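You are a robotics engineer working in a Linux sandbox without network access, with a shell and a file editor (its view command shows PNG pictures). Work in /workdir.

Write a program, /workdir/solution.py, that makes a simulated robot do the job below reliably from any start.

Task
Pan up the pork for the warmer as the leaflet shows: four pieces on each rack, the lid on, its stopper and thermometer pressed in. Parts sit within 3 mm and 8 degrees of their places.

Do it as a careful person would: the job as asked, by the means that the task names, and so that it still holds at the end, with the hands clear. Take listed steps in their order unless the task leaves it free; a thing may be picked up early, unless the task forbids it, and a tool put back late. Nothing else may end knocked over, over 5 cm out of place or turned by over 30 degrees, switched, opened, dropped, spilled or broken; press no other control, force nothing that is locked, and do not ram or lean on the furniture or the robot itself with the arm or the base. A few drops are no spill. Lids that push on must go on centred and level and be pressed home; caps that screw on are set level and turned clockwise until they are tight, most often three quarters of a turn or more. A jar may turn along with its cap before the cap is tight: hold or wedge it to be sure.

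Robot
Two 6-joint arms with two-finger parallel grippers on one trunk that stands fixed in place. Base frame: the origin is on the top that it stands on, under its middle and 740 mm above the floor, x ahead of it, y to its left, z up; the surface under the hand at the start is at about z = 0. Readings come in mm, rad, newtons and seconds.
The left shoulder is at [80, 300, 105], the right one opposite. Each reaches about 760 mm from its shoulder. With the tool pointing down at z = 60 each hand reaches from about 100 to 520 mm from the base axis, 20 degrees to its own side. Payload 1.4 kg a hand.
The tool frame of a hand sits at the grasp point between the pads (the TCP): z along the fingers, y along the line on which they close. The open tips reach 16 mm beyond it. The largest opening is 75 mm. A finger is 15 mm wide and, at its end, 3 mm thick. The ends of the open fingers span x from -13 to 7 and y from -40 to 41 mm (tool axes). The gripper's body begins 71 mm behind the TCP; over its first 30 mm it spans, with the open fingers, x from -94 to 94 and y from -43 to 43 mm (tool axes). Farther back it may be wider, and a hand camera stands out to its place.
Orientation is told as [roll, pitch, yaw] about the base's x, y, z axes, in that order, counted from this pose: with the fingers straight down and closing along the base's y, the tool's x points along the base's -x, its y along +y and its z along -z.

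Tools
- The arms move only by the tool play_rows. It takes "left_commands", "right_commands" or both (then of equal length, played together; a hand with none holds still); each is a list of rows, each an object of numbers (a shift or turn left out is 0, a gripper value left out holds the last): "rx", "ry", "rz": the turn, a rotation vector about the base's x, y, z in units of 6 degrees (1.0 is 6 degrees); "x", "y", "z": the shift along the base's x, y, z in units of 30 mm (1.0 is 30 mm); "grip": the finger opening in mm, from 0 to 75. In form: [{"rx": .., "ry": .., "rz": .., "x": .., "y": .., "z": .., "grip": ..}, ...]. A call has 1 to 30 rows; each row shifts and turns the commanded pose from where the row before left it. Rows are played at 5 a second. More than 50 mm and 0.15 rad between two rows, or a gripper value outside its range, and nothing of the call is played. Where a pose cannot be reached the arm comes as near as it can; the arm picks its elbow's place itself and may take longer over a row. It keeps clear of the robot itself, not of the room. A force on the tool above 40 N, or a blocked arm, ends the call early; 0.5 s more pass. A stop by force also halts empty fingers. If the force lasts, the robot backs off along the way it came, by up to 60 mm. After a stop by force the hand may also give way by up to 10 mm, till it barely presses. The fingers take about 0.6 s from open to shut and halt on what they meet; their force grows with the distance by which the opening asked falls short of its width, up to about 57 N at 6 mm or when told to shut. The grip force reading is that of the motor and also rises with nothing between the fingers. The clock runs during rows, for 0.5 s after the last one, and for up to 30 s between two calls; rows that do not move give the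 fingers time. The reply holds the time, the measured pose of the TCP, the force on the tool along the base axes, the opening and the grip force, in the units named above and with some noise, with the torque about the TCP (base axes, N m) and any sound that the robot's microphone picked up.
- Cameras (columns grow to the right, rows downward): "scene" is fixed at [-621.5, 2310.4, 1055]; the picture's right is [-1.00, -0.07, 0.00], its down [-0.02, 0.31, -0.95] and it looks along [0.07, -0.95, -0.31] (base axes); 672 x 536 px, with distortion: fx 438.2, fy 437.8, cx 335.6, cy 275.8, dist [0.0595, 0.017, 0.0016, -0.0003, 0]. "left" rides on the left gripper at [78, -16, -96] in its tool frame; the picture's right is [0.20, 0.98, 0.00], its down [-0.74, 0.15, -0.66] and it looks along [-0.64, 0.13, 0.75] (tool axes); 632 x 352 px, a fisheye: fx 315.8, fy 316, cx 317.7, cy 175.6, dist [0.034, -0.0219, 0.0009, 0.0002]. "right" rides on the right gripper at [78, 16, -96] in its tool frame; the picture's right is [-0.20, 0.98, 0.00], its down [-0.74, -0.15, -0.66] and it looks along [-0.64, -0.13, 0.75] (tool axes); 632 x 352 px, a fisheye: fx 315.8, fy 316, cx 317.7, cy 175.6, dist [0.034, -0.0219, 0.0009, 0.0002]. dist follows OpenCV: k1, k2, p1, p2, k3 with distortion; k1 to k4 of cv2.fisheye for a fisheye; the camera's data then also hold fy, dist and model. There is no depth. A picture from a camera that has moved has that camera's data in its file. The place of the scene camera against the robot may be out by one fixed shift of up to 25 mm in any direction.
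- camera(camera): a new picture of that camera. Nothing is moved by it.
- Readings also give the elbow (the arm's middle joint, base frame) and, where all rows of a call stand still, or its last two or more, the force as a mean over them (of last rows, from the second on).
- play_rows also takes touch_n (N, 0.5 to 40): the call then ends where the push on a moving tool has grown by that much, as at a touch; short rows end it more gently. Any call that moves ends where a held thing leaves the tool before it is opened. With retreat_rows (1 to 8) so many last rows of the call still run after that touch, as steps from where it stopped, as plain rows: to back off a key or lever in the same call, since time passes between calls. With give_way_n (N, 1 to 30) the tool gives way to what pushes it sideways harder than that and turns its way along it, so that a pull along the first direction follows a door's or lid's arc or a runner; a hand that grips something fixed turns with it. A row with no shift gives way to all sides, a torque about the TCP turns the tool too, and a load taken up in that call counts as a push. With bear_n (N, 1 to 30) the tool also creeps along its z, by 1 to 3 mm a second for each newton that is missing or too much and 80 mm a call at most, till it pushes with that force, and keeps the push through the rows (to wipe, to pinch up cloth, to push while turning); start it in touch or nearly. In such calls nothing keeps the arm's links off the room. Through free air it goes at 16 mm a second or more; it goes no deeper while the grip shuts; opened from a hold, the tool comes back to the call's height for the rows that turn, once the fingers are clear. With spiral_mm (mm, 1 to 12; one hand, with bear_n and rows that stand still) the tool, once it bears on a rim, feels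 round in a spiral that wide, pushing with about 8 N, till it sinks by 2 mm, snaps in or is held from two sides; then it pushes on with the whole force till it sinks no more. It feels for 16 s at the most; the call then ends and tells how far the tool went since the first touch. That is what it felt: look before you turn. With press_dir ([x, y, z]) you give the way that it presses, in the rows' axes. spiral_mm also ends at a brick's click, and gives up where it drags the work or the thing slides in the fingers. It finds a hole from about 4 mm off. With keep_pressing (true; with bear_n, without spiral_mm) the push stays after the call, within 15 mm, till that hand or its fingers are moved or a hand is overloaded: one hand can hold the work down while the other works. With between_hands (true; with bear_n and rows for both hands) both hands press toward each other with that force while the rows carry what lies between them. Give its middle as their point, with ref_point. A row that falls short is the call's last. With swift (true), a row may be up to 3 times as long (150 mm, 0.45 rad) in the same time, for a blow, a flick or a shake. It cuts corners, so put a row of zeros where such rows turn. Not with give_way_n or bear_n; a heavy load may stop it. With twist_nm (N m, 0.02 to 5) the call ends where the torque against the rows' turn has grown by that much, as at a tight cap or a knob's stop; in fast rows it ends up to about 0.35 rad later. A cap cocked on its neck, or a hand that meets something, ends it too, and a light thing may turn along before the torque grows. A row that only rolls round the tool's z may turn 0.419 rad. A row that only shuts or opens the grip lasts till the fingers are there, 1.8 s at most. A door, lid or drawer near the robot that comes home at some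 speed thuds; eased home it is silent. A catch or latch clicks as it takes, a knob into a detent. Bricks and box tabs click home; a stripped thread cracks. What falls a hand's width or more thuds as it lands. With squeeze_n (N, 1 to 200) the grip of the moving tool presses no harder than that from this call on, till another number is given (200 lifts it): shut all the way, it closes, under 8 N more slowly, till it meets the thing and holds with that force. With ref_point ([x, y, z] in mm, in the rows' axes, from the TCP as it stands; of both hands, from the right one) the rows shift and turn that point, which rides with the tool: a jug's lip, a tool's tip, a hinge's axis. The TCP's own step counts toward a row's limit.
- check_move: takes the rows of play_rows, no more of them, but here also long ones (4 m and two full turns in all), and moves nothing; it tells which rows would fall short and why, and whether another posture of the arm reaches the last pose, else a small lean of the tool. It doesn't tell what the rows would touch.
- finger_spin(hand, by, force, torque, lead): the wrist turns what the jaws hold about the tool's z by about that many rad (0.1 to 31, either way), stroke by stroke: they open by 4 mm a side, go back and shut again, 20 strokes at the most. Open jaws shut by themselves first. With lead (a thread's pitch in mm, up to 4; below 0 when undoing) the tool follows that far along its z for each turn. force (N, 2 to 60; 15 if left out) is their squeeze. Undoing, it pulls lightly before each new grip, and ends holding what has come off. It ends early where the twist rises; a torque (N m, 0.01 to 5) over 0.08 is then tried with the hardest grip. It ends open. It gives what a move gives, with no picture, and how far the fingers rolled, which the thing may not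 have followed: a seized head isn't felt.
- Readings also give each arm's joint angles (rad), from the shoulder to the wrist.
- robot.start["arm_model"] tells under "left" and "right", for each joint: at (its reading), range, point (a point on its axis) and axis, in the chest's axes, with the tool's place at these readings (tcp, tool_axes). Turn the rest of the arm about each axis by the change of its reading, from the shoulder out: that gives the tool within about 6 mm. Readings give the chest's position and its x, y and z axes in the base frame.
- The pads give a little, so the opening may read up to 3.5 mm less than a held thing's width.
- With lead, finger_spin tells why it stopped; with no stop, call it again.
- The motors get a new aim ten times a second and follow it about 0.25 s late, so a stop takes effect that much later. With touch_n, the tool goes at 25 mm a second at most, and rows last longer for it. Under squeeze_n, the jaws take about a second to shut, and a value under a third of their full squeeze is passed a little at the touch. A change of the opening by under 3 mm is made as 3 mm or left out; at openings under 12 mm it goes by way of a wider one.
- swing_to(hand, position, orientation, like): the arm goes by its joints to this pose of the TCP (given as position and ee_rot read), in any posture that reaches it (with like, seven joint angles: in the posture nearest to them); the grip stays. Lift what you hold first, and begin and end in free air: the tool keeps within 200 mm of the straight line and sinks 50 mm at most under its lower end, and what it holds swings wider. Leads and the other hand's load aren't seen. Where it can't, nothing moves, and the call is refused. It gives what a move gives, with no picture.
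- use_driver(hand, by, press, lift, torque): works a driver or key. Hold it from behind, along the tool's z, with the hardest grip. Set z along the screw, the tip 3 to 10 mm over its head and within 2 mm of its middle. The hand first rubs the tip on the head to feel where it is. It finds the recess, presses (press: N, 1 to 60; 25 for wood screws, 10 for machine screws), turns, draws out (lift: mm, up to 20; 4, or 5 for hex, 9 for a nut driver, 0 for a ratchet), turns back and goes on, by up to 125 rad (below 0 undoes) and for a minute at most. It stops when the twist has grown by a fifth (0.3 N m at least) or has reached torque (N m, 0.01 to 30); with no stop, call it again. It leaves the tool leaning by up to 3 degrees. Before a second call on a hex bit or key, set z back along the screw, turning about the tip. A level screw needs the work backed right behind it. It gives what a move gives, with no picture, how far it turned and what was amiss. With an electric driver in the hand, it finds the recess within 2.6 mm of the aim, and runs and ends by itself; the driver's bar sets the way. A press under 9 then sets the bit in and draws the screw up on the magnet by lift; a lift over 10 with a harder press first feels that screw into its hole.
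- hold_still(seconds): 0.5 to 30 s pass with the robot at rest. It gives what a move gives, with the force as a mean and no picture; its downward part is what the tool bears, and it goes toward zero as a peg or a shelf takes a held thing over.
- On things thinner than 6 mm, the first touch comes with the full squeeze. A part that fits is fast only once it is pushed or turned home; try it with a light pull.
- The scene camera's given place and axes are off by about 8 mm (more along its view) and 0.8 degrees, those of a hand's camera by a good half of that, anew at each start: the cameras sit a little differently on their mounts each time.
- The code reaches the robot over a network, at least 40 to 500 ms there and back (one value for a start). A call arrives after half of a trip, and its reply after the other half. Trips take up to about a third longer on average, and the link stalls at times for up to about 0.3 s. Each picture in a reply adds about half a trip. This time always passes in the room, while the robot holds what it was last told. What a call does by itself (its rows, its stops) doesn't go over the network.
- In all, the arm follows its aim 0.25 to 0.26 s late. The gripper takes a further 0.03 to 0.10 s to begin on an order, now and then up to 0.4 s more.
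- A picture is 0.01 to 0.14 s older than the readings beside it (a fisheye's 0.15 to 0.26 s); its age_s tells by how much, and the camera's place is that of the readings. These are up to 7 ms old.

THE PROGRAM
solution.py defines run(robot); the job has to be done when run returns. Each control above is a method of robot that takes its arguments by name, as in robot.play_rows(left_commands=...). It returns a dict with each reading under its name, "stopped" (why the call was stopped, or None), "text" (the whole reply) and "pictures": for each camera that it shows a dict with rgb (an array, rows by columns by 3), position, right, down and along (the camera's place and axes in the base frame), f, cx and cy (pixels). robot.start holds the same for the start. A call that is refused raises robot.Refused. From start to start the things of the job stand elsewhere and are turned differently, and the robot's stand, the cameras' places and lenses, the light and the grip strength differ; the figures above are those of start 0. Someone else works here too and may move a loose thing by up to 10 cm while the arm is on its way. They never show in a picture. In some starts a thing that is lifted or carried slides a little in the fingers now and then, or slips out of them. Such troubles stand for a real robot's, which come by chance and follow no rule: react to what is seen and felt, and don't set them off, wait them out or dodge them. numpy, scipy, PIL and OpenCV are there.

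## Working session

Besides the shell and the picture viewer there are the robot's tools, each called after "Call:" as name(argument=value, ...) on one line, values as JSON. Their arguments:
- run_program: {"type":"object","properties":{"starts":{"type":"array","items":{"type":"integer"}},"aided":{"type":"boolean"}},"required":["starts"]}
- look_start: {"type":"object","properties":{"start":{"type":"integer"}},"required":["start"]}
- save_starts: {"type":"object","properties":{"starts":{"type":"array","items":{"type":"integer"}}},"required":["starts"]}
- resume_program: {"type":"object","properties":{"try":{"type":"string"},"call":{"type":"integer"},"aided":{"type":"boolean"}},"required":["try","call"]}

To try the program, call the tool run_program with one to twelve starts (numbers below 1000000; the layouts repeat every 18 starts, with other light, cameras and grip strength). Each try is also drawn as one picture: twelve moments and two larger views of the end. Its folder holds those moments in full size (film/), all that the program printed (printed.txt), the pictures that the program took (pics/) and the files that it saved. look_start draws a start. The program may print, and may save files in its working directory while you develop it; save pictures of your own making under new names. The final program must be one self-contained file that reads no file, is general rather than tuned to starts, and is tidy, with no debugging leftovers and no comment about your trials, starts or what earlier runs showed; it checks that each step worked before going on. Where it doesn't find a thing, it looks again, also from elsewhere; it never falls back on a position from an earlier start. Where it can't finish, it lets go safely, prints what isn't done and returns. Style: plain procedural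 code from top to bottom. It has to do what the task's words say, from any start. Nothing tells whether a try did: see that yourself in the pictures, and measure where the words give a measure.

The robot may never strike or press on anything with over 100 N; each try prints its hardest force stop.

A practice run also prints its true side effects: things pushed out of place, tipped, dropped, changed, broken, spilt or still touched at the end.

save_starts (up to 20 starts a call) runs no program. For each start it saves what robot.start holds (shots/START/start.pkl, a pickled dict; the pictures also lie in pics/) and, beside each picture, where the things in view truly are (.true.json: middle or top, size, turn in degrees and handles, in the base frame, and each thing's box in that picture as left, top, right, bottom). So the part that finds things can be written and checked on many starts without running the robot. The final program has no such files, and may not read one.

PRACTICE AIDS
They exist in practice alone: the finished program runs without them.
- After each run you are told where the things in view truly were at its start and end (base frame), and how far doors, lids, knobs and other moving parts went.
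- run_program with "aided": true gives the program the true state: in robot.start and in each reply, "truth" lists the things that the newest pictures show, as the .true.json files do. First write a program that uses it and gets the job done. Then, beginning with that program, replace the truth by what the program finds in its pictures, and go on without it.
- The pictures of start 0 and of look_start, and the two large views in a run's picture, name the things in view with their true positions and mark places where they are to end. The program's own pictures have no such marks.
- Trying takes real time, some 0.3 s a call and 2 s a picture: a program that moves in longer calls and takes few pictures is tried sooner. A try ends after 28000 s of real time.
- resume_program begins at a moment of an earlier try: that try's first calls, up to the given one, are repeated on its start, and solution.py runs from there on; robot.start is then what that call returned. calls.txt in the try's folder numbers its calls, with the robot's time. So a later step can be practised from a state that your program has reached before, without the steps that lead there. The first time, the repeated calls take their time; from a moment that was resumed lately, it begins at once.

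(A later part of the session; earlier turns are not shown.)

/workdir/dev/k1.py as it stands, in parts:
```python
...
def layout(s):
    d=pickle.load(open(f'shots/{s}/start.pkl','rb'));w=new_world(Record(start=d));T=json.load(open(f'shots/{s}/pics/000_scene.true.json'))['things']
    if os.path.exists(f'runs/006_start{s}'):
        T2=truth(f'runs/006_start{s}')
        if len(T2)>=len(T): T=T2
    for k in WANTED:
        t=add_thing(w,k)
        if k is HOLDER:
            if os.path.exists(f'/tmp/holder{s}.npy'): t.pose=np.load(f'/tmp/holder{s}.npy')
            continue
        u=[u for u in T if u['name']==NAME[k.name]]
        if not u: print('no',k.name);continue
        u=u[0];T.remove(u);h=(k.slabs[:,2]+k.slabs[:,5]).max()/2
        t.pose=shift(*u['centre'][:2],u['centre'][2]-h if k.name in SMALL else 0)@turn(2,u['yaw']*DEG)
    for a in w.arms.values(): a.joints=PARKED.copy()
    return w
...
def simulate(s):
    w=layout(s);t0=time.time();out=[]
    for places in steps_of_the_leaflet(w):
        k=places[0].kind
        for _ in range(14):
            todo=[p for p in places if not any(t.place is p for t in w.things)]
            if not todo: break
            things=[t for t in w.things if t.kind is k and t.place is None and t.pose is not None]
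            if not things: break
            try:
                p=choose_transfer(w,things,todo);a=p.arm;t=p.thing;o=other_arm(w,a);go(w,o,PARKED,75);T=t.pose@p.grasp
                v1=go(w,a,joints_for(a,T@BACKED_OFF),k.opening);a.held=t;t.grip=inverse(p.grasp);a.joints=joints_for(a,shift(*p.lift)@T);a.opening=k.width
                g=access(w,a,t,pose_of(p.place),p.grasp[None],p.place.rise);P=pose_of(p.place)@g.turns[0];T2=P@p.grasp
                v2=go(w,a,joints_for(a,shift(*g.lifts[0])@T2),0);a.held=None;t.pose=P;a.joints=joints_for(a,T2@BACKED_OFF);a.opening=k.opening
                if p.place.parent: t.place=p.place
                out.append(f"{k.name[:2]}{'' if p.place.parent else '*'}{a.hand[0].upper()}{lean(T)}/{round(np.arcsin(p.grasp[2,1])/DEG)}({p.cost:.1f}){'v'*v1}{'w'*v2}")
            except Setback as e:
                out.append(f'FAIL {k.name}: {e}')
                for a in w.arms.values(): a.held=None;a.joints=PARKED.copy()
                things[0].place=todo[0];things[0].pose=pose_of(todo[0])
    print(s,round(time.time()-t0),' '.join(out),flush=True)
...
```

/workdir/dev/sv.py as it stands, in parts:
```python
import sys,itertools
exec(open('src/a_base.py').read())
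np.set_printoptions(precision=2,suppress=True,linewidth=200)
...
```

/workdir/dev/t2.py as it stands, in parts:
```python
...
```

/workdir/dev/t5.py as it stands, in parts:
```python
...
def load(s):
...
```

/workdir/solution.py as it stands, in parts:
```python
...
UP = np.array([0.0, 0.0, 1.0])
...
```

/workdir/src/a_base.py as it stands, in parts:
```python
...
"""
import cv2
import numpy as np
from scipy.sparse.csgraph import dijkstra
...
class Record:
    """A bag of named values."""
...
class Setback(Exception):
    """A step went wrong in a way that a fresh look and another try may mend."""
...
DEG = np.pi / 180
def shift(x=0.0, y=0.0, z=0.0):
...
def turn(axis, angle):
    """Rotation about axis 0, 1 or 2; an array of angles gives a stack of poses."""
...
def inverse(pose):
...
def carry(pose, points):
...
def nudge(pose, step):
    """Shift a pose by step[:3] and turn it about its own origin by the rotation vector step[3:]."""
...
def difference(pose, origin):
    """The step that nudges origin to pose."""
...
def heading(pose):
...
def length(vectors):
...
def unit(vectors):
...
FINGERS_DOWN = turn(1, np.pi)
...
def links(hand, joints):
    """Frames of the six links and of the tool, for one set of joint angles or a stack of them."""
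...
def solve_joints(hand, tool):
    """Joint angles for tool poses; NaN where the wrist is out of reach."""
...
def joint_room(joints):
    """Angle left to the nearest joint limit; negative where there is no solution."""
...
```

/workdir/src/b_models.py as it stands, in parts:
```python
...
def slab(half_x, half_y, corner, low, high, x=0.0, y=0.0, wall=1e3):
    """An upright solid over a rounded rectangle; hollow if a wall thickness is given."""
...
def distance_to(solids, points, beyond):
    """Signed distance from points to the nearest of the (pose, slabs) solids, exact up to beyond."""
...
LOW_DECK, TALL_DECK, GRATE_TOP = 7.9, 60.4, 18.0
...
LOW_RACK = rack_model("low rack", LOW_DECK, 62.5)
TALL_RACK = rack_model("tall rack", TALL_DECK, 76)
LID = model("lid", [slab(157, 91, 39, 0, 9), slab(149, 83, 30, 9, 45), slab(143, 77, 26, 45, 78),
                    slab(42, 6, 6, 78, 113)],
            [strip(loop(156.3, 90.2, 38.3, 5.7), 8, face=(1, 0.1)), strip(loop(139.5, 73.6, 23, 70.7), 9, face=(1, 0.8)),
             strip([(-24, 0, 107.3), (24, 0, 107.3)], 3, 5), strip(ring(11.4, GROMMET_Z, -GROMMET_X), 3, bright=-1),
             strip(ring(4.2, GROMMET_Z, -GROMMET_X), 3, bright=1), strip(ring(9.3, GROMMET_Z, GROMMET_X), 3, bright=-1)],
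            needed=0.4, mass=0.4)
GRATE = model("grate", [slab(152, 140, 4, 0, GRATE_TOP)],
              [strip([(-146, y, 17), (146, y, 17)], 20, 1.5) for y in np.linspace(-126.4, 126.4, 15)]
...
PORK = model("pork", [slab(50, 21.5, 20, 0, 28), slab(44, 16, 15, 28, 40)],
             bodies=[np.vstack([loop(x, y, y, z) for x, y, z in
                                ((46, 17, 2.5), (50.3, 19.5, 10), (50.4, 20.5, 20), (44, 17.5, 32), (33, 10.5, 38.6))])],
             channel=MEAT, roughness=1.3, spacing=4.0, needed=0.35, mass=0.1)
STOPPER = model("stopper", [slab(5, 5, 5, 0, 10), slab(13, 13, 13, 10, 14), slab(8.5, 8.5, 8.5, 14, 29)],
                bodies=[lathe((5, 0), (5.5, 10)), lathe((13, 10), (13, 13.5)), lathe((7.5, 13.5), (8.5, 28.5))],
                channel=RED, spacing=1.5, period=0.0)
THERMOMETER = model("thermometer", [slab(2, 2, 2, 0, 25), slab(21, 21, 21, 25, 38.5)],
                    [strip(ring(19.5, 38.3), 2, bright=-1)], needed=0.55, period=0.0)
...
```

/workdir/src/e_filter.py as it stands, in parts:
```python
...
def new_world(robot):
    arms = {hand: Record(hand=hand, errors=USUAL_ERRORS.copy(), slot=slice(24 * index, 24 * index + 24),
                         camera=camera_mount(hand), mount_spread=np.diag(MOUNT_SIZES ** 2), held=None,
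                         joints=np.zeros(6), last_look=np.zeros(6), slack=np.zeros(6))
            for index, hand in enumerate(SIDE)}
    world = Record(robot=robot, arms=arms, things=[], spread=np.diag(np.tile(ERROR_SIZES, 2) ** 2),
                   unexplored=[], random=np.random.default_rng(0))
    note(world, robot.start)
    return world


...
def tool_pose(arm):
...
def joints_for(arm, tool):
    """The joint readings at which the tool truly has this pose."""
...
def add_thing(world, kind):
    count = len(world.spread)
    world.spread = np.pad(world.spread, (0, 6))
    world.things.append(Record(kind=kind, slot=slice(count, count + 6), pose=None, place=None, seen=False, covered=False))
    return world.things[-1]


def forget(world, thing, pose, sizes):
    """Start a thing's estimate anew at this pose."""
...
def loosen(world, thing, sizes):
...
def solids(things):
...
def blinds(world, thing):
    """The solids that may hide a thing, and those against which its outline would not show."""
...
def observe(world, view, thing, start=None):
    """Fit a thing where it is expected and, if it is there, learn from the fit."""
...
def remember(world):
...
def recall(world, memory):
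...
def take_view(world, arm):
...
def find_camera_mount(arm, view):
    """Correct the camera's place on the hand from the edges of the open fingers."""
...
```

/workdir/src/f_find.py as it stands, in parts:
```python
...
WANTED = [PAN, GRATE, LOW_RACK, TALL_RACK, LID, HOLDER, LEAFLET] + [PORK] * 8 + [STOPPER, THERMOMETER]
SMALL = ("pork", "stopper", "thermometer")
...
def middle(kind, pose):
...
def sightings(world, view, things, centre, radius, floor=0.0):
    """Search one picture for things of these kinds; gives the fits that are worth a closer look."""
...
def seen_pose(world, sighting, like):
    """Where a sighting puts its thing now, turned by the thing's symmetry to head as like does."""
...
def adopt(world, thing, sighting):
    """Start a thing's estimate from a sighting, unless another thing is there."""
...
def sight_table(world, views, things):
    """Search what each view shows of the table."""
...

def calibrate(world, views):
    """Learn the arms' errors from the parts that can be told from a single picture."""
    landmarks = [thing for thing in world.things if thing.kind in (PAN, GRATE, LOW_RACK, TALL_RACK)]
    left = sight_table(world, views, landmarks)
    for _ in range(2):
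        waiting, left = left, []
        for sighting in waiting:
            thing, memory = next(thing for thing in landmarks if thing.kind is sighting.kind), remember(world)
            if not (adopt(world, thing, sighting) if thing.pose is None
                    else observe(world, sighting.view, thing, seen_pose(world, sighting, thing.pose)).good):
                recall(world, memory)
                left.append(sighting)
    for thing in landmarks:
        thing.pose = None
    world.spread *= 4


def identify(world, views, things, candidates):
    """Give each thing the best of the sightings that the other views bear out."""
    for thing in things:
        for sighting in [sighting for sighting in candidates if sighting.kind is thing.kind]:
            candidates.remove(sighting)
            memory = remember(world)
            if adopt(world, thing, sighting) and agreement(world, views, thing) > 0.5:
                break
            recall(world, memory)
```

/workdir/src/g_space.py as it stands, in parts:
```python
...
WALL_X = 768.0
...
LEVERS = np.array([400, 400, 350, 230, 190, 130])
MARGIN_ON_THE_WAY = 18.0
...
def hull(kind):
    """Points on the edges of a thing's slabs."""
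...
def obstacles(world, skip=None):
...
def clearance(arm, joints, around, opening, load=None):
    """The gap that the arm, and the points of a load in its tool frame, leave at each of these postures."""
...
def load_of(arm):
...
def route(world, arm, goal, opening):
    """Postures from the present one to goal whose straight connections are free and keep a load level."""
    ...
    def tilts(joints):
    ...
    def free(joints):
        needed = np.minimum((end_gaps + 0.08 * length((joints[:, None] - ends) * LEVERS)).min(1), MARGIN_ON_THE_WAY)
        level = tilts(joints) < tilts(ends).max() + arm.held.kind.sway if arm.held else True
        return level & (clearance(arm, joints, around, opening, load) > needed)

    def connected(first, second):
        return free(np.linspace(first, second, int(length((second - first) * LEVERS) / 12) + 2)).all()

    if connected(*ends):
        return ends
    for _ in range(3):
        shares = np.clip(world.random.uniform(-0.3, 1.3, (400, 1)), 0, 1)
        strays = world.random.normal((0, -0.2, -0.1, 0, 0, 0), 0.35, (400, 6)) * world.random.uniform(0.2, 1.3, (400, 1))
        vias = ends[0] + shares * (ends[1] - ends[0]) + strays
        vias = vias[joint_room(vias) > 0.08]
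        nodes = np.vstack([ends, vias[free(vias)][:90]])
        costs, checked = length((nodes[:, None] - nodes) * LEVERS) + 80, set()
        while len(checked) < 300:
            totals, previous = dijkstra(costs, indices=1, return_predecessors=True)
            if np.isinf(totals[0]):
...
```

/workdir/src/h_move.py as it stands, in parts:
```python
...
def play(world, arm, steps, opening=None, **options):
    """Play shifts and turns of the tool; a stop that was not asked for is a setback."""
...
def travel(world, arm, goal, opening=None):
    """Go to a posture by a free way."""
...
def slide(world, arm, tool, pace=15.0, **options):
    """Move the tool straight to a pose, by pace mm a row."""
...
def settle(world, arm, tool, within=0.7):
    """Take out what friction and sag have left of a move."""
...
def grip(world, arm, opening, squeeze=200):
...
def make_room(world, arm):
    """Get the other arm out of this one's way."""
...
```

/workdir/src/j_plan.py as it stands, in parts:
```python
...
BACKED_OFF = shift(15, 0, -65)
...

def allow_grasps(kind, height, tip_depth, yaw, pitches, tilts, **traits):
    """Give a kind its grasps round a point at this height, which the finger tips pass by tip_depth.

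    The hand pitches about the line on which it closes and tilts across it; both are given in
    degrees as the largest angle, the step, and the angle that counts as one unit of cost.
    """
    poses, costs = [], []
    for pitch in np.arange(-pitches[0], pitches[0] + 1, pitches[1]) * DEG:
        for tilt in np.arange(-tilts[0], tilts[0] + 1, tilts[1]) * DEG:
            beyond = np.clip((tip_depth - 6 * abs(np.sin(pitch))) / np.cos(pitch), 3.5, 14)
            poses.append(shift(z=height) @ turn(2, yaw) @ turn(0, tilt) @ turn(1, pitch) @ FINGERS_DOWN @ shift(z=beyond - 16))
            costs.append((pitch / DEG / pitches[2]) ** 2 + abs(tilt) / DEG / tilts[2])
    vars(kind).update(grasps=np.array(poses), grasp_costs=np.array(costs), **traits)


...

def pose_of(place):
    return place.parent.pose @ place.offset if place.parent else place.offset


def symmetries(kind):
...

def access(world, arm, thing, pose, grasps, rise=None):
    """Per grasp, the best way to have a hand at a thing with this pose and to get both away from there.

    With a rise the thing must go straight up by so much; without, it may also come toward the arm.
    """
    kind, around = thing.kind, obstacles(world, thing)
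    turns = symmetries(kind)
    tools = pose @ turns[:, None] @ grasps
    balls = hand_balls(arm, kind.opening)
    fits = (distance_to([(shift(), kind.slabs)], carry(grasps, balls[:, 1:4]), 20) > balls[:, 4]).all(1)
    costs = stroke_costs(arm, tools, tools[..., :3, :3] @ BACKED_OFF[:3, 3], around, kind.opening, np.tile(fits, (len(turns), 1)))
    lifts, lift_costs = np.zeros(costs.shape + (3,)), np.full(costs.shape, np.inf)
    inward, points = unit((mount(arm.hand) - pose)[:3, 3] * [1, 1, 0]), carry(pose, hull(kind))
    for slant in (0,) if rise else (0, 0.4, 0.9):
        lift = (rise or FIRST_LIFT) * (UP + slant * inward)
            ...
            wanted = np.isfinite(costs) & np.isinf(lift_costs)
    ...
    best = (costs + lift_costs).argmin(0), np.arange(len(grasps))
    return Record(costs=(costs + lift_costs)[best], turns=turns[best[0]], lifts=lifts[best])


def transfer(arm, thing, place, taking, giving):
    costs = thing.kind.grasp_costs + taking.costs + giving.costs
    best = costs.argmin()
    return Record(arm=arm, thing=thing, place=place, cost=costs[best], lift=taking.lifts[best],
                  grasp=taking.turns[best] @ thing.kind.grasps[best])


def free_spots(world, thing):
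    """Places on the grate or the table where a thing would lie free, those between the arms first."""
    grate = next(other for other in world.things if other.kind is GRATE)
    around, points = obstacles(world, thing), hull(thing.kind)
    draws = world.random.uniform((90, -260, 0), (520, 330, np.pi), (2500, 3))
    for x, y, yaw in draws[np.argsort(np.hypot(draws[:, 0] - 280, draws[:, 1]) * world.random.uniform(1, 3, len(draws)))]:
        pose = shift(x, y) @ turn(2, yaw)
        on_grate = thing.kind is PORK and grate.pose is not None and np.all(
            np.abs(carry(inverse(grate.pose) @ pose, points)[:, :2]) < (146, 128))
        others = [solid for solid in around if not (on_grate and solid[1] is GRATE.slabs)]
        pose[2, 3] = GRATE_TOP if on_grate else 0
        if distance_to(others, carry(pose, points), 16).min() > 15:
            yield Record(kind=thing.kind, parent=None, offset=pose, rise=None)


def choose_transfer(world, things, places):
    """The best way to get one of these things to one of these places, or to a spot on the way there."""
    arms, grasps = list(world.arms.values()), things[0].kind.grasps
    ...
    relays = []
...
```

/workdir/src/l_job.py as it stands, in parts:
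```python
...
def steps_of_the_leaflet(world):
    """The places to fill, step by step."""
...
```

```bash
cd /workdir; python3 - <<'E'
s=open('src/b_models.py').read()
s=s.replace('[slab(152, 140, 4, 0, GRATE_TOP)]','[slab(152, 140, 4, 0, 13.5), slab(152, 128, 0, 13.5, GRATE_TOP)]')
open('src/b_models.py','w').write(s)
s=open('src/j_plan.py').read()
a=s.index('def allow_grasps');b=s.index('def pose_of')
s=s[:a]+'''def grasp_family(points, tip_depth, opening, pitches, tilts=(0, 1, 1), yaw=0.0):
    """Grasps round each (x, z, cost) point of a thing, which the finger tips pass by tip_depth.

    The hand pitches about the line on which it closes and tilts across it; both are given in
    degrees as the largest angle, the step, and the angle that counts as one unit of cost.
    """
    poses, costs = [], []
    for (x, z, cost), pitch, tilt in product(points, *(np.arange(-most, most + 1, step) for most, step, _ in (pitches, tilts))):
        beyond = np.clip((tip_depth - 6 * abs(np.sin(pitch * DEG))) / np.cos(pitch * DEG), 3.5, 14)
        poses.append(shift(x, 0, z) @ turn(2, yaw) @ turn(0, tilt * DEG) @ turn(1, pitch * DEG) @ FINGERS_DOWN @ shift(z=beyond - 16))
        costs.append(cost + (pitch / pitches[2]) ** 2 + abs(tilt) / tilts[2])
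    return Record(poses=np.array(poses), costs=np.array(costs), opening=opening)


def set_handling(kind, *families, width, squeeze=200, sway=12 * DEG, press=0):
    """How a kind is held, the usual grasps first; sway is the tilt that it bears on the way."""
    vars(kind).update(families=families, width=width, squeeze=squeeze, sway=sway, press=press)


set_handling(PORK, grasp_family([(0, 20, 0)], 10.5, 56, (50, 10, 40), (10, 10, 8)),
             grasp_family([(0, 20, 4), (0, 26, 4.5), (0, 30, 6), (-15, 26, 6), (15, 26, 6)], 10.5, 50, (45, 15, 40), (30, 10, 12)),
             width=42, squeeze=5.5, sway=25 * DEG)
set_handling(LOW_RACK, grasp_family([(0, LOW_DECK + 22, 0)], 12, 36, (48, 8, 40), yaw=np.pi / 2), width=4)
set_handling(TALL_RACK, grasp_family([(0, TALL_DECK + 22, 0)], 12, 36, (48, 8, 40), yaw=np.pi / 2), width=4)
set_handling(LID, grasp_family([(0, 107.3, 0)], 14, 44, (50, 10, 50), (50, 10, 60)), width=10)
set_handling(STOPPER, grasp_family([(0, 22, 0)], 7, 40, (56, 4, 30)), width=16, squeeze=30, sway=40 * DEG, press=15)
set_handling(THERMOMETER, grasp_family([(0, 32, 0)], 5, 58, (56, 4, 40)), width=42, squeeze=30, sway=40 * DEG, press=15)


'''+s[b:]
s=s.replace("def access(world, arm, thing, pose, grasps, rise=None):","def access(world, arm, thing, pose, family, rise=None):")
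s=s.replace("turns = symmetries(kind)\n","turns, grasps = symmetries(kind), family.poses\n").replace("kind.opening","family.opening")
s=s.replace("return Record(costs=(costs + lift_costs)[best],","return Record(family=family, costs=(costs + lift_costs)[best],")
a=s.index('def transfer');b=s.index('def free_spots')
s=s[:a]+'''def transfer(arm, thing, place, taking, giving):
    family = taking.family
    costs = family.costs + taking.costs + giving.costs
    best = costs.argmin()
    return Record(arm=arm, thing=thing, place=place, cost=costs[best], lift=taking.lifts[best], opening=family.opening,
                  grasp=taking.turns[best] @ family.poses[best])


def cheapest(plans):
    return min(plans, key=lambda plan: plan.cost)


'''+s[b:s.index('def choose_transfer')]+'''def relays(world, thing, places, family):
    """Plans that bring a thing to a free spot from which an arm can take it on to one of the places."""
    arms, usual, plans = list(world.arms.values()), thing.kind.families[0], []
    taking = {arm: access(world, arm, thing, thing.pose, family) for arm in arms}
    takers = [arm for arm in arms if np.isfinite(taking[arm].costs).any()]
    giving = {(arm, place): access(world, arm, thing, pose_of(place), usual, place.rise) for arm in arms for place in places}
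    for spot in islice(free_spots(world, thing), 100 if takers else 0):
        there = {arm: access(world, arm, thing, spot.offset, usual) for arm in arms}
        onward = cheapest(transfer(arm, thing, place, there[arm], giving[arm, place]) for arm in arms for place in places)
        if np.isfinite(onward.cost):
            plan = cheapest(transfer(arm, thing, spot, taking[arm], there[arm] if family is usual
                                     else access(world, arm, thing, spot.offset, family)) for arm in takers)
            plan.cost = 2.5 + plan.cost / 3 + onward.cost + (0.5 if spot.offset[2, 3] == 0 else 0)
            plans += [plan] * int(np.isfinite(plan.cost))
        if len(plans) == 10:
            break
    return plans


def choose_transfer(world, things, places):
    """The best way to get one of these things to one of these places, or to a spot on the way there."""
    kind, arms = things[0].kind, list(world.arms.values())
    for family in kind.families:
        taking = {(arm, thing): access(world, arm, thing, thing.pose, family) for arm in arms for thing in things}
        giving = {(arm, place): access(world, arm, things[0], pose_of(place), family, place.rise) for arm in arms for place in places}
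        best = cheapest(transfer(arm, thing, place, taking[arm, thing], giving[arm, place])
                        for arm in arms for thing in things for place in places)
        if best.cost > 3.5:
            easiest = min(things, key=lambda thing: min((family.costs + taking[arm, thing].costs).min() for arm in arms))
            best = cheapest([best] + relays(world, easiest, places, family))
        if np.isfinite(best.cost):
            return best
    raise Setback(f"no arm can bring the {kind.name} to its place")


'''
open('src/j_plan.py','w').write(s)
s=open('src/a_base.py').read()
s=s.replace("import cv2\n","from itertools import islice, product\n\nimport cv2\n",1)
open('src/a_base.py','w').write(s)
s=open('dev/k1.py').read()
s=s.replace("k.opening","p.opening").replace("p.grasp[None],p.place.rise","Record(poses=p.grasp[None],opening=p.opening),p.place.rise")
s=s.replace("out.append(f'FAIL {k.name}: {e}')","out.append(f'FAIL {k.name}: {e} {a.held is not None} {a.joints}')")
s=s.replace("*u['centre'][:2],u['centre'][2]-h if k.name in SMALL else 0)@turn(2,u['yaw']*DEG)","*u['centre'][:2],u['centre'][2]-h if k.name in SMALL else 0)@turn(2,u['yaw']*DEG)")
open('dev/k1.py','w').write(s)
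E
cat > /tmp/h.py <<'E'
from t5 import *
for s in (0,1,2,3,5,6,7,9,12,14,16,17):
    arms,things,_=pickle.load(open(f'/tmp/world{s}.pkl','rb'));t=[t for t in things if t.kind.name=='holder'][0]
    if t.pose is not None: w,V,T,G=load(s);np.save(f'/tmp/holder{s}.npy',G@t.pose)
E
cp /tmp/h.py dev/h.py; export OMP_NUM_THREADS=1;  (python3 dev/t1.py 7 14 17 > /tmp/a.txt 2>&1;python3 dev/h.py) & timeout 560 python3 dev/k1.py 1 2 4 7 8 16 17; wait; grep -v mounts /tmp/a.txt
```

```text
1 13 loL0/0(0.0)w poL10/0(0.6)w poL10/0(0.7) poR30/0(2.3)w poL40/0(2.3)v taL24/0(0.4)vw poR30/0(2.4)ww po*R0/0(3.1) poL10/0(0.6)w po*R50/0(4.0) poL10/0(0.6)w po*R10/-10(5.5) poL10/0(1.1)w liL41/30(1.4)w stR40/0(2.0)w thL32/0(2.3)
2 6 loL0/0(0.0)w poL0/0(0.6)w poL10/0(0.6) poR30/0(1.7)w poL0/0(2.0)w taL24/0(0.4)w poL30/0(1.2) poL40/0(2.0) poL22/-10(2.9)v po*R10/0(4.1) poL10/0(1.6)w liL44/40(0.9) stL28/0(2.1)w thR32/0(2.1)w
4 6 loL0/0(0.5)w poL10/0(0.6)w poL10/0(0.7)w poL20/0(1.3) poL20/0(1.7)w taL24/0(0.4)w poL40/0(1.8) poR50/0(3.2)v poL22/10(3.4)w po*R0/0(3.6) poL10/0(1.1)w liL30/-30(0.5)w stL40/0(2.0)v thR40/0(2.7)w
7 8 loL0/0(0.0)w poL30/0(1.2) poL20/0(1.2) poR40/0(2.3) poL14/10(3.3)w taL24/0(0.5)w poR40/0(2.7) po*R0/0(3.2)vw poL10/0(0.6)vw po*R30/0(3.3) poL10/0(0.6)w FAIL pork: no arm can bring the pork to its place False [ 0.05 -0.11  1.81  1.27  1.58  0.05] FAIL lid: no arm can bring the lid to its place False [-1.3  -0.3   1.5   1.4   1.57  0.  ] stL44/0(2.5)w thR40/0(2.6)w
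8 17 loL0/0(0.0)w poL10/0(0.6)w poL10/0(1.4)w poL30/0(1.9) po*R0/0(3.6)w poL10/0(1.1)w taL24/0(0.4)w poR40/0(3.2)vw po*R20/0(3.3)v poL10/0(0.7)w po*R50/0(4.2) poL10/0(0.7)w po*R15/0(5.6) poL10/0(1.1)w liL41/30(2.0)w stL48/0(3.8)v thR40/0(2.6)w
16 38 loL0/0(0.0)w poL10/0(0.6)w poL10/0(0.7) poL20/0(1.3) po*R10/0(3.6) poL10/0(1.1)w taL24/0(0.4)w FAIL pork: no free way for the right arm True [-0.24  0.32  1.88  1.06  0.88  1.39] FAIL pork: no free way for the right arm True [-0.24  0.32  1.88  1.06  0.88  1.39] FAIL pork: no free way for the right arm True [-0.24  0.32  1.88  1.06  0.88  1.39] po*R0/0(3.6) poL10/0(1.1) liL44/40(0.8) stR40/0(2.0)w thL44/0(2.9)
17 8 loL0/0(0.0)w poR0/0(0.6)w poR0/0(1.0)w poR20/0(1.8) poR22/10(3.3)vw taL16/0(0.3)w poR20/0(1.7) poR10/0(1.8)v po*R10/0(3.8)w poL10/0(0.8)w po*R10/-10(6.4) poL20/0(1.3)w liL36/30(0.7) stR28/0(1.1)w thR44/0(2.9)vw
7 [ 0. 12. 28.  7.] gauge [-3.72 -6.17] -0.4 | pork [-0.8 -1.1  6.1] 2.2 t88/-1 BAD | pork [-0.5  1.8  3.2] 0.6 t0/-2 BAD |
14 [ 1. 11. 30.  7.] gauge [-10.39   5.88] 0.7 | stop [ 3.   1.2 -3.1] -0.0 BAD |
17 [ 0. 11. 28.  6.] gauge [ 0.72 -2.04] 0.1 | ther [-0.6 -1.1  3. ] -0.0 BAD |
```

```bash
cd /workdir; cat > dev/k3.py <<'E'
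from k1 import *
import k1
def go(w,a,q,op):
    try: p=route(w,a,q,op)
    except Setback:
        print(a.joints,q,clearance(a,np.array([a.joints,q]),obstacles(w,a.held),44,load_of(a)),links(a.hand,np.array([a.joints,q]))[:,6,:3,3]);sys.exit()
    a.joints=q;return len(p)-2
k1.go=go
w=layout(7);t=[t for t in w.things if t.kind is LID][0];print(t.pose[:3,3],heading(t.pose)/DEG,[access(w,a,t,t.pose,LID.families[0]).costs.min() for a in w.arms.values()])
simulate(16)
E
OMP_NUM_THREADS=1 python3 dev/k3.py; python3 dev/t2.py 7 3 4 5 14 15 17
```

```text
[613. 174.   0.] 1.0 [np.float64(0.0), np.float64(inf)]
[-0.24  0.32  1.88  1.06  0.88  1.39] [ 1.39  0.68  1.1   1.19  2.24 -1.83] [21. 21.] [[ 391.73 -239.14   87.53]
 [ 282.37  146.7   144.72]]
[('pork piece', [174.0, 61.0, 20.0]), ('pork piece', [233.0, -293.0, 20.0]), ('pork piece', [573.0, -158.0, 20.0]), ('pork piece', [274.0, -214.0, 38.0]), ('pork piece', [525.0, 64.0, 22.0]), ('pork piece', [410.0, -62.0, 38.0]), ('pork piece', [237.0, -109.0, 38.0]), ('pork piece', [459.0, -186.0, 38.0])]
[array([ 244.13, -101.21,   18.99]), array([ 581.6 , -149.45,    1.7 ]), array([ 465.38, -178.37,   17.42]), array([414.92, -55.86,  18.83]), array([528.91,  69.72,   8.15]), array([ 240.71, -286.28,    3.19]), array([178.02,  67.83,  -1.87]), array([ 279.86, -206.63,   18.82])]
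```

View /workdir/v/a.jpg

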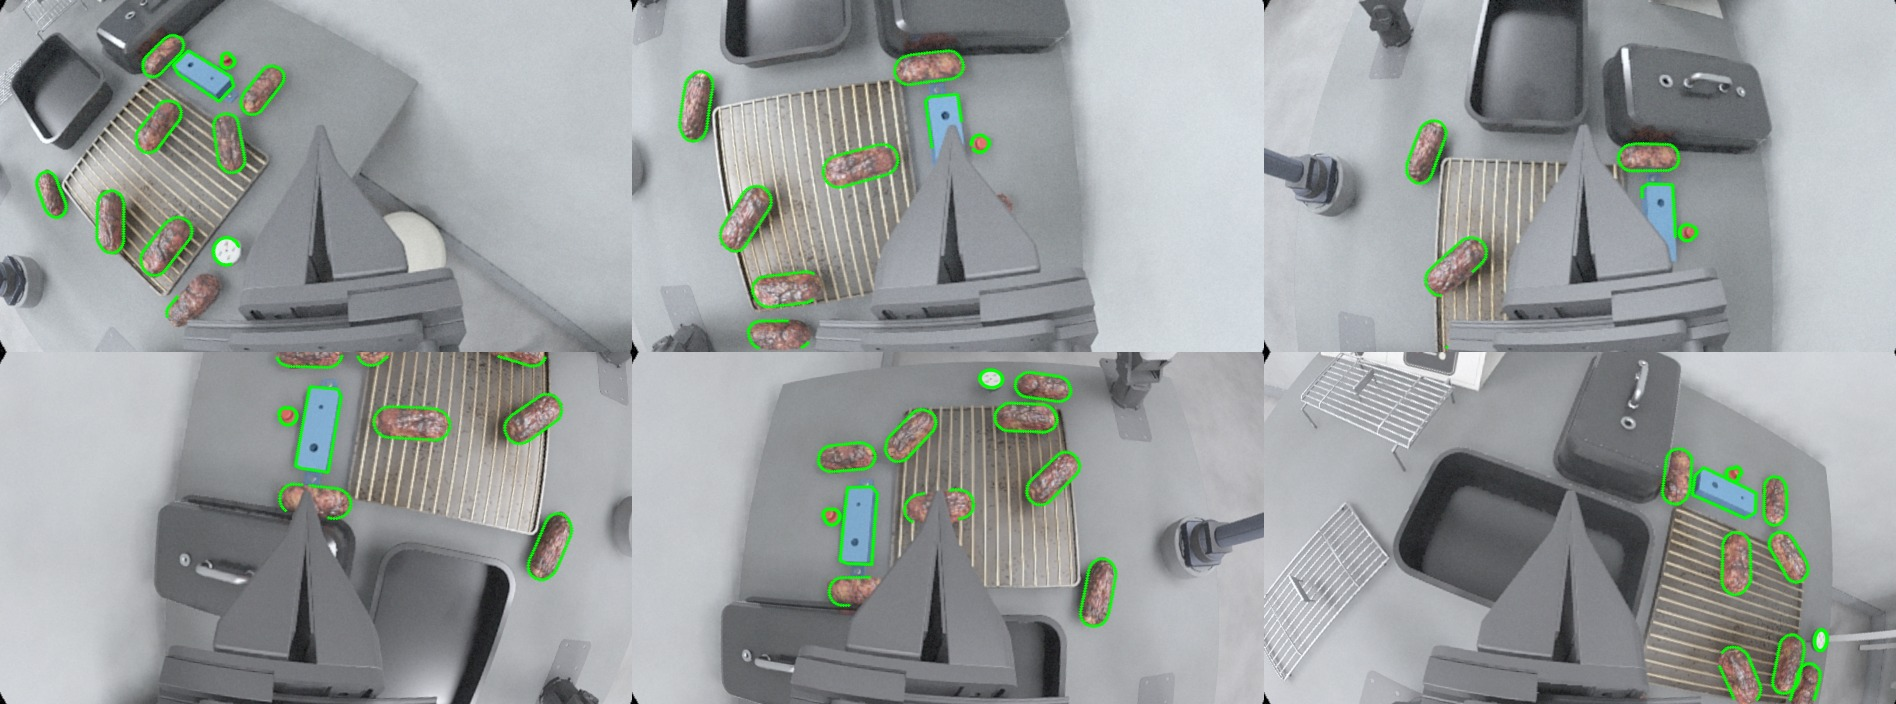

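```bash
cd /workdir; cat > dev/k3.py <<'E'
from k1 import *
w=layout(7);t=[t for t in w.things if t.kind is LID][0];p=steps_of_the_leaflet(w)[4][0];print(pose_of(p)[:3,3])
w.things=[u for u in w.things if u.kind.name not in SMALL+('low rack','tall rack')]
a=w.arms['left'];F=LID.families[0]
print(access(w,a,t,t.pose,F).costs.reshape(11,11));print(access(w,a,t,pose_of(p),F,p.rise).costs.reshape(11,11))
E
OMP_NUM_THREADS=1 python3 dev/k3.py
```

```text
[328. 248.  58.]
[[ inf 0.   0.   0.   0.   0.   0.   0.    inf  inf  inf]
 [ inf 0.   0.   0.   0.   0.   0.29 0.4  0.47 0.9   inf]
 [ inf 0.   0.26 0.41  inf  inf  inf  inf  inf  inf  inf]
 [ inf  inf  inf  inf  inf  inf  inf  inf  inf  inf  inf]
 [ inf  inf  inf  inf  inf  inf  inf  inf  inf  inf  inf]
 [ inf  inf  inf  inf  inf  inf  inf  inf  inf  inf  inf]
 [ inf  inf  inf  inf  inf  inf  inf  inf  inf  inf  inf]
 [ inf  inf  inf  inf  inf  inf  inf  inf  inf  inf  inf]
 [ inf  inf  inf  inf  inf  inf  inf  inf  inf  inf  inf]
 [ inf  inf  inf  inf  inf  inf  inf  inf  inf  inf  inf]
 [ inf  inf  inf  inf  inf  inf  inf  inf  inf  inf  inf]]
[[ inf  inf  inf  inf  inf  inf  inf  inf  inf  inf  inf]
 [ inf  inf  inf  inf  inf  inf  inf  inf  inf  inf  inf]
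 [ inf  inf  inf  inf  inf  inf  inf 0.92 0.11 0.27  inf]
 [ inf  inf  inf  inf  inf  inf  inf 0.59 0.   0.    inf]
 [ inf 0.76 0.53 1.25  inf  inf  inf 0.57 0.   0.    inf]
 [ inf 0.   0.   0.76  inf  inf  inf 0.82 0.   0.    inf]
 [ inf 0.   0.   0.61  inf  inf  inf 1.36 0.16 0.    inf]
 [ inf 0.   0.   0.72  inf  inf  inf  inf 0.92 0.17  inf]
 [ inf 0.   0.14 1.05  inf  inf  inf  inf  inf  inf  inf]
 [ inf 0.13 0.56  inf  inf  inf  inf  inf  inf  inf  inf]
 [ inf  inf  inf  inf  inf  inf  inf  inf  inf  inf  inf]]
```

```bash
cd /workdir; python3 - <<'E'
s=open('src/j_plan.py').read()
s=s.replace("(50, 10, 50), (50, 10, 60))","(49, 7, 50), (49, 7, 60))").replace("sway=25 * DEG","sway=np.pi").replace("sway=40 * DEG","sway=np.pi")
a=s.index('def free_spots');b=s.index('def relays')
s=s[:a]+'''def free_spots(world, thing):
    """Places on the grate or the table where a thing would lie free, those between the arms first."""
    grate = next(other for other in world.things if other.kind is GRATE)
    around, points = obstacles(world, thing), hull(thing.kind)
    draws = world.random.uniform((90, -300, 0), (560, 620, np.pi), (3000, 3))
    for x, y, yaw in draws[np.argsort(np.hypot(draws[:, 0] - 280, draws[:, 1]) * world.random.uniform(1, 3, len(draws)))]:
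        pose = shift(x, y) @ turn(2, yaw)
        footprint = carry(pose, points)
        on_grate = thing.kind is PORK and np.all(np.abs(carry(inverse(grate.pose), footprint)[:, :2]) < (146, 128))
        on_table = np.all((footprint[:, :2] > world.table[0]) & (footprint[:, :2] < world.table[1]))
        others = [solid for solid in around if not (on_grate and solid[1] is GRATE.slabs)]
        pose[2, 3] = GRATE_TOP if on_grate else 0
        if on_table and distance_to(others, carry(pose, points), 16).min() > 15:
            yield Record(kind=thing.kind, parent=None, offset=pose, rise=None)


'''+s[b:]
s=s.replace("""    return Record(family=family, costs=(costs + lift_costs)[best], turns=turns[best[0]], lifts=lifts[best])""",
"""    return Record(family=family, costs=(costs + lift_costs)[best], turns=turns[best[0]], lifts=lifts[best],
                  joints=np.nan_to_num(solve_joints(arm.hand, tools[best])))""")
s=s.replace("costs = family.costs + taking.costs + giving.costs\n","costs = family.costs + taking.costs + giving.costs + np.sum((giving.joints - taking.joints)[:, 3:] ** 2, 1) / 12\n")
open('src/j_plan.py','w').write(s)
s=open('src/g_space.py').read()
s=s.replace("tilts(ends).max() + arm.held.kind.sway if","tilts(ends).max() + leeway * arm.held.kind.sway if")
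s=s.replace("    if connected(*ends):\n        return ends\n    for _ in range(3):\n","    for leeway in (1, 1, 2, 3):\n        if connected(*ends):\n            return ends\n")
open('src/g_space.py','w').write(s)
s=open('dev/k1.py').read()
s=s.replace("    return w\ndef lean","    note_table(w)\n    return w\ndef lean")
open('dev/k1.py','w').write(s)

s=open('src/f_find.py').read()
a=s.index('def calibrate');b=s.index('def identify')
s=s[:a]+'''def calibrate(world, landmarks, candidates):
    """Learn the arms' errors from sightings of the parts that can be told from a single picture."""
    left = candidates
    for _ in range(2):
        waiting, left = left, []
        for sighting in waiting:
            thing, memory = next(thing for thing in landmarks if thing.kind is sighting.kind), remember(world)
            if not (adopt(world, thing, sighting) if thing.pose is None
                    else observe(world, sighting.view, thing, seen_pose(world, sighting, thing.pose)).good):
                recall(world, memory)
                left.append(sighting)
    for thing in landmarks:
        thing.pose = None
    world.spread *= 4


'''+s[b:]
open('src/f_find.py','w').write(s)
E
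cat > src/i_look.py <<'E'
# ------------------------------------------------------------------ looking

SURVEY = [((-1.4, -0.2, 1.4, 1.4, 1.2, 1.9), 75), ((-1.3, 0.5, 0.7, 1.4, 0.8, 1.9), 75),
          ((-0.5, -0.4, 1.8, 1.4, 0.7, 1.9), 75), ((-0.7, 0.0, 1.4, 1.3, 0.6, 1.9), 0),
          ((0.3, 0.4, 0.8, 1.4, 1.1, 1.9), 0), ((0.3, 0.1, 1.3, 1.2, 0.7, 1.9), 0),
          ((0.3, -0.3, 1.75, 1.4, 1.57, 0.0), 75), ((1.2, -0.6, 2.0, 1.4, 2.6, -1.9), 0),
          ((0.2, -0.2, 1.7, 1.4, 2.5, -1.9), 0), ((-0.6, -0.1, 1.5, 1.4, 2.2, -1.5), 75)]
WANDER = np.array([0.25, 0.25, 0.05, 0.02 * DEG, 0.02 * DEG, 0.1 * DEG])
PLAY_IN_THE_FINGERS = np.array([1.2, 0.4, 1.2, 1 * DEG, 2.5 * DEG, 1.5 * DEG])


def missing(world):
    return [thing for thing in world.things if thing.pose is None]


def note_table(world):
    """The table reaches at least as far to the sides as the things on it."""
    sides = np.concatenate([carry(thing.pose, hull(thing.kind))[:, 1] for thing in world.things if thing.pose is not None])
    world.table = np.array([(0, sides.min()), (WALL_X - 20, sides.max())])


def tour(world, stray=0.0):
    """Pictures of the whole table from both hands."""
    views = []
    for arm in (world.arms["right"], world.arms["left"]):
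        make_room(world, arm)
        for posture, opening in SURVEY:
            travel(world, arm, posture + stray * world.random.uniform(-1, 1, 6), opening)
            views.append(take_view(world, arm))
            if opening:
                find_camera_mount(arm, views[-1])
    return views


def find_missing(world, views):
    """Search pictures for the things that have no pose; the large ones first, for the others may stand on them."""
    for small in (False, True):
        things = [thing for thing in missing(world) if (thing.kind.name in SMALL) == small]
        if things:
            identify(world, views, things, sight_table(world, views, things))


def survey(world):
    """Find all things and the errors of the arms."""
    for kind in WANTED:
        add_thing(world, kind)
    world.unexplored = [(shift(), np.array([slab(350, 900, 0, 0, 100, 480)]))]
    views = tour(world)
    landmarks = [thing for thing in world.things if thing.kind in (PAN, GRATE, LOW_RACK, TALL_RACK)]
    candidates = sight_table(world, views, landmarks)
    calibrate(world, landmarks, candidates)
    identify(world, views, landmarks, candidates)
    find_missing(world, views)
    if missing(world):
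        find_missing(world, tour(world, 0.1))
    world.unexplored = []
    note_table(world)


def riders(world, thing):
    """The things that have been put on or into this one."""
    direct = [other for other in world.things if other.place and other.place.parent is thing]
    return direct + [rider for other in direct for rider in riders(world, other)]


def follow(world, view, thing):
    """Search a picture for a thing that is no longer where it was; what it carries goes along."""
    memory, before = remember(world), thing.pose
    floor = before[2, 3] if thing.place else 0.0
    for sighting in sightings(world, view, [thing], before[:3, 3], 140, floor):
        if adopt(world, thing, sighting):
            if thing.kind.period == np.pi and thing.pose[:3, 0] @ before[:3, 0] < 0:
                thing.pose = thing.pose @ turn(2, np.pi)
            for rider in riders(world, thing):
                forget(world, rider, thing.pose @ inverse(before) @ rider.pose, NEAR / 2)
            return True
        recall(world, memory)
    return False


def refit_grip(world, view, thing):
    """See how the held thing sits in the fingers; if it is not as it was taken, it has slid."""
    tool = view.camera @ inverse(view.arm.camera)
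    expected = tool @ thing.first_grip
    lever = np.kron(np.eye(2), tool[:3, :3])
    lever[:3, 3:] = np.cross(tool[:3, :3].T, expected[:3, 3] - carry(tool, 8 * UP[None])).T
    for looseness in (1, np.array([6, 1, 6, 2, 4, 2])):
        spread = lever @ np.diag((looseness * PLAY_IN_THE_FINGERS) ** 2) @ lever.T
        found = fit(view, thing.kind, expected, spread, blinds(world, thing))
        if found.score > thing.kind.needed and found.surprise < 16:
            thing.pose, thing.grip = found.pose, inverse(tool) @ found.pose
            if looseness is not 1:
                thing.first_grip = thing.grip
            return True
    return False


def look(world, arm, wanted=None):
    """Take a picture and bring all that it shows up to date; the wanted thing is searched for if need be."""
    view, fits = take_view(world, arm), {}
    for thing in world.things:
        thing.seen = False
        if thing is arm.held:
            thing.seen = refit_grip(world, view, thing)
        elif thing.pose is not None and not thing.covered and length(thing.pose[:3, 3] - view.camera[:3, 3]) < 480:
            loosen(world, thing, WANDER)
            fits[thing] = observe(world, view, thing)
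            thing.seen = fits[thing].good
    for thing, found in fits.items():
        if not thing.seen and (thing is wanted or found.share > 0.6 and found.score < 0.5 * thing.kind.needed):
            thing.seen = follow(world, view, thing)
    return view


def viewpoint(world, point, distance, used):
    """An empty hand and a posture from which it sees a point from above, and from a side not used yet."""
    offers = []
    for arm in [arm for arm in world.arms.values() if not arm.held]:
        away = unit(world.random.normal((0, 0, 1.6), (0.7, 0.7, 0), (1500, 3)))
        right = unit(np.cross(away, world.random.normal(size=away.shape)))
        cameras = np.tile(np.eye(4), (len(away), 1, 1))
        cameras[:, :3] = np.stack([right, np.cross(right, away), -away, point + away * distance], -1)
        joints = joints_for(arm, cameras @ turn(0, -14 * DEG) @ inverse(arm.camera))
        costs = length((joints - arm.joints) * LEVERS) + 1000 * (1 - away[:, 2])
        costs += sum(800 * np.exp(-(length(away - side) / 0.4) ** 2) for side in used)
        good = np.flatnonzero(joint_room(joints) > 0.08)
        sight_lines = point + away[good, None] * np.linspace(45, distance, 12)[:, None]
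        good = good[distance_to(solids(thing for thing in world.things if thing.kind.opaque), sight_lines, 10).min(1) > 10]
        good = good[clearance(arm, joints[good], obstacles(world), 75) > MARGIN_ON_THE_WAY]
        offers += [(costs[index], arm, joints[index], away[index]) for index in good]
    if not offers:
        raise Setback("no place to look from")
    _, arm, posture, side = min(offers, key=lambda offer: offer[0])
    used.append(side)
    return arm, posture


def seek(world, thing):
    """Look for a thing from several sides of where it was, and at last on the whole table."""
    used = []
    for distance in (250, 330, 330, 330) if thing.pose is not None else ():
        arm, posture = viewpoint(world, middle(thing.kind, thing.pose), distance, used)
        make_room(world, arm)
        travel(world, arm, posture, 75)
        look(world, arm, thing)
        if thing.seen:
            return
    thing.pose = thing.place = None
    find_missing(world, tour(world, 0.1))


E
cat > src/k_handle.py <<'E'
# ------------------------------------------------------------------ taking and setting down

SET_DOWN = np.array([2.5, 2.5, 2.0, 1.5 * DEG, 1.5 * DEG, 3 * DEG])


def take(world, plan):
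    """Grasp and lift a thing; false if it was not where the plan had it."""
    arm, thing, planned = plan.arm, plan.thing, plan.thing.pose
    make_room(world, arm)
    travel(world, arm, joints_for(arm, planned @ plan.grasp @ BACKED_OFF), plan.opening)
    loosen(world, thing, WANDER * 4)
    look(world, arm, thing)
    if not thing.seen:
        seek(world, thing)
        return False
    change = difference(thing.pose @ plan.grasp, planned @ plan.grasp)
    if length(change[:3]) > 9 or length(change[3:]) > 10 * DEG:
        return False
    planned = thing.pose
    slide(world, arm, planned @ plan.grasp @ shift(0, 0, -30))
    slide(world, arm, planned @ plan.grasp, 8, touch_n=20)
    look(world, arm, thing)
    if not thing.seen or length(thing.pose[:3, 3] - planned[:3, 3]) > 6:
        slide(world, arm, tool_pose(arm) @ BACKED_OFF)
        return False
    settle(world, arm, thing.pose @ plan.grasp, 1.0)
    grip(world, arm, 0, thing.kind.squeeze)
    if not -5 < arm.opening - thing.kind.width < 6:
        raise Setback(f"the fingers closed to {arm.opening:.0f} mm on the {thing.kind.name}")
    miss = difference(inverse(tool_pose(arm)) @ thing.pose @ plan.grasp, np.eye(4))
    thing.grip = thing.first_grip = nudge(np.eye(4), miss * [1, 0, 1, 0, 1, 0]) @ inverse(plan.grasp)
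    arm.held, thing.place = thing, None
    slide(world, arm, shift(*plan.lift) @ tool_pose(arm), 12)
    return True


def set_down(world, arm, place, opening):
    """Bring the held thing to a place, let go of it and look at the result."""
    thing = arm.held
    way = access(world, arm, thing, pose_of(place), Record(poses=inverse(thing.grip)[None], opening=opening), place.rise)
    if np.isinf(way.costs[0]):
        raise Setback(f"the {thing.kind.name} can't be set down as it is held")

    def tool_at(share):
        return shift(*share * way.lifts[0]) @ pose_of(place) @ way.turns[0] @ inverse(thing.grip)

    height = way.lifts[0][2]
    travel(world, arm, joints_for(arm, tool_at(1)))
    look(world, arm, place.parent)
    settle(world, arm, tool_at(1), 2.5)
    slide(world, arm, tool_at(thing.kind.engages / height), 10, touch_n=20)
    look(world, arm)
    settle(world, arm, tool_at(thing.kind.engages / height))
    if thing.kind.press:
        play(world, arm, np.zeros((10, 6)), bear_n=thing.kind.press, spiral_mm=3, press_dir=[0, 0, -1])
    else:
        slide(world, arm, tool_at(1 / height), 5)
        settle(world, arm, tool_at(1 / height))
    arm.held = None
    grip(world, arm, opening)
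    forget(world, thing, shift(*thing.pose[:2, 3], pose_of(place)[2, 3]) @ turn(2, heading(thing.pose)), SET_DOWN)
    thing.place = place if place.parent else None
    slide(world, arm, tool_pose(arm) @ shift(0, 0, -25), 10)
    slide(world, arm, tool_pose(arm) @ shift(0, 0, 25) @ BACKED_OFF)
    look(world, arm, thing)


def misfit(thing):
    """How far a thing is from its place: sideways, in height and in angle."""
    steps = [difference(thing.pose, pose_of(thing.place) @ symmetry) for symmetry in symmetries(thing.kind)]
    step = min(steps, key=lambda step: length(step[3:]))
    return np.array([length(step[:2]), abs(step[2]), length(step[3:5] if thing.kind.period == 0 else step[3:])])


def recover(world):
    """Let go and get the hands clear after a setback."""
    raise SystemExit


E
cat >> src/l_job.py <<'E'


def fill(world, places):
    """Put a thing at each place and correct those that are off."""
    kind = places[0].kind
    for _ in range(4 + 4 * len(places)):
        placed = [thing for thing in world.things if thing.place in places]
        wrong = [thing for thing in placed if np.any(misfit(thing) > (2.2, 3, 5 * DEG)) and thing.tries < 2]
        empty = [place for place in places if place not in [thing.place for thing in placed]]
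        loose = [thing for thing in world.things if thing.kind is kind and thing.place is None and thing.pose is not None]
        if not wrong and not empty:
            return True
        try:
            plan = choose_transfer(world, wrong[:1], [wrong[0].place]) if wrong else choose_transfer(world, loose, empty)
            if take(world, plan):
                plan.thing.tries += bool(wrong)
                set_down(world, plan.arm, plan.place, plan.opening)
        except Setback as setback:
            print("setback:", setback)
            recover(world)
    return False


def assemble(world):
    for places in steps_of_the_leaflet(world):
        if not fill(world, places):
            print("not done:", places[0].kind.name)
            return
        for thing in world.things:
            if thing.place and thing.kind is not LID and places[0].kind in (TALL_RACK, LID) and thing.place not in places:
                thing.covered = True


def run(robot):
    world = new_world(robot)
    survey(world)
    assemble(world)
    for arm in world.arms.values():
        make_room(world, arm)
E
python3 - <<'E'
s=open('/workdir/src/j_plan.py').read()
s=s.replace("sway=12 * DEG, press=0):","sway=12 * DEG, engages=8, press=0):").replace("sway=sway, press=press","sway=sway, engages=engages, press=press")
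s=s.replace("width=16, squeeze=30, sway=np.pi,","width=16, squeeze=30, sway=np.pi, engages=13,").replace("width=42, squeeze=30, sway=np.pi,","width=42, squeeze=30, sway=np.pi, engages=28,").replace("width=10)","width=10, engages=14)")
open('/workdir/src/j_plan.py','w').write(s)
s=open('/workdir/src/e_filter.py').read()
s=s.replace("seen=False, covered=False","seen=False, covered=False, tries=0")
open('/workdir/src/e_filter.py','w').write(s)
s=open('/workdir/src/i_look.py').read()
s=s.replace("for looseness in (1, np.array([6, 1, 6, 2, 4, 2])):","for slid, looseness in enumerate((1, np.array([6, 1, 6, 2, 4, 2]))):").replace("if looseness is not 1:","if slid:")
open('/workdir/src/i_look.py','w').write(s)
E
```

```text
(no output)
```

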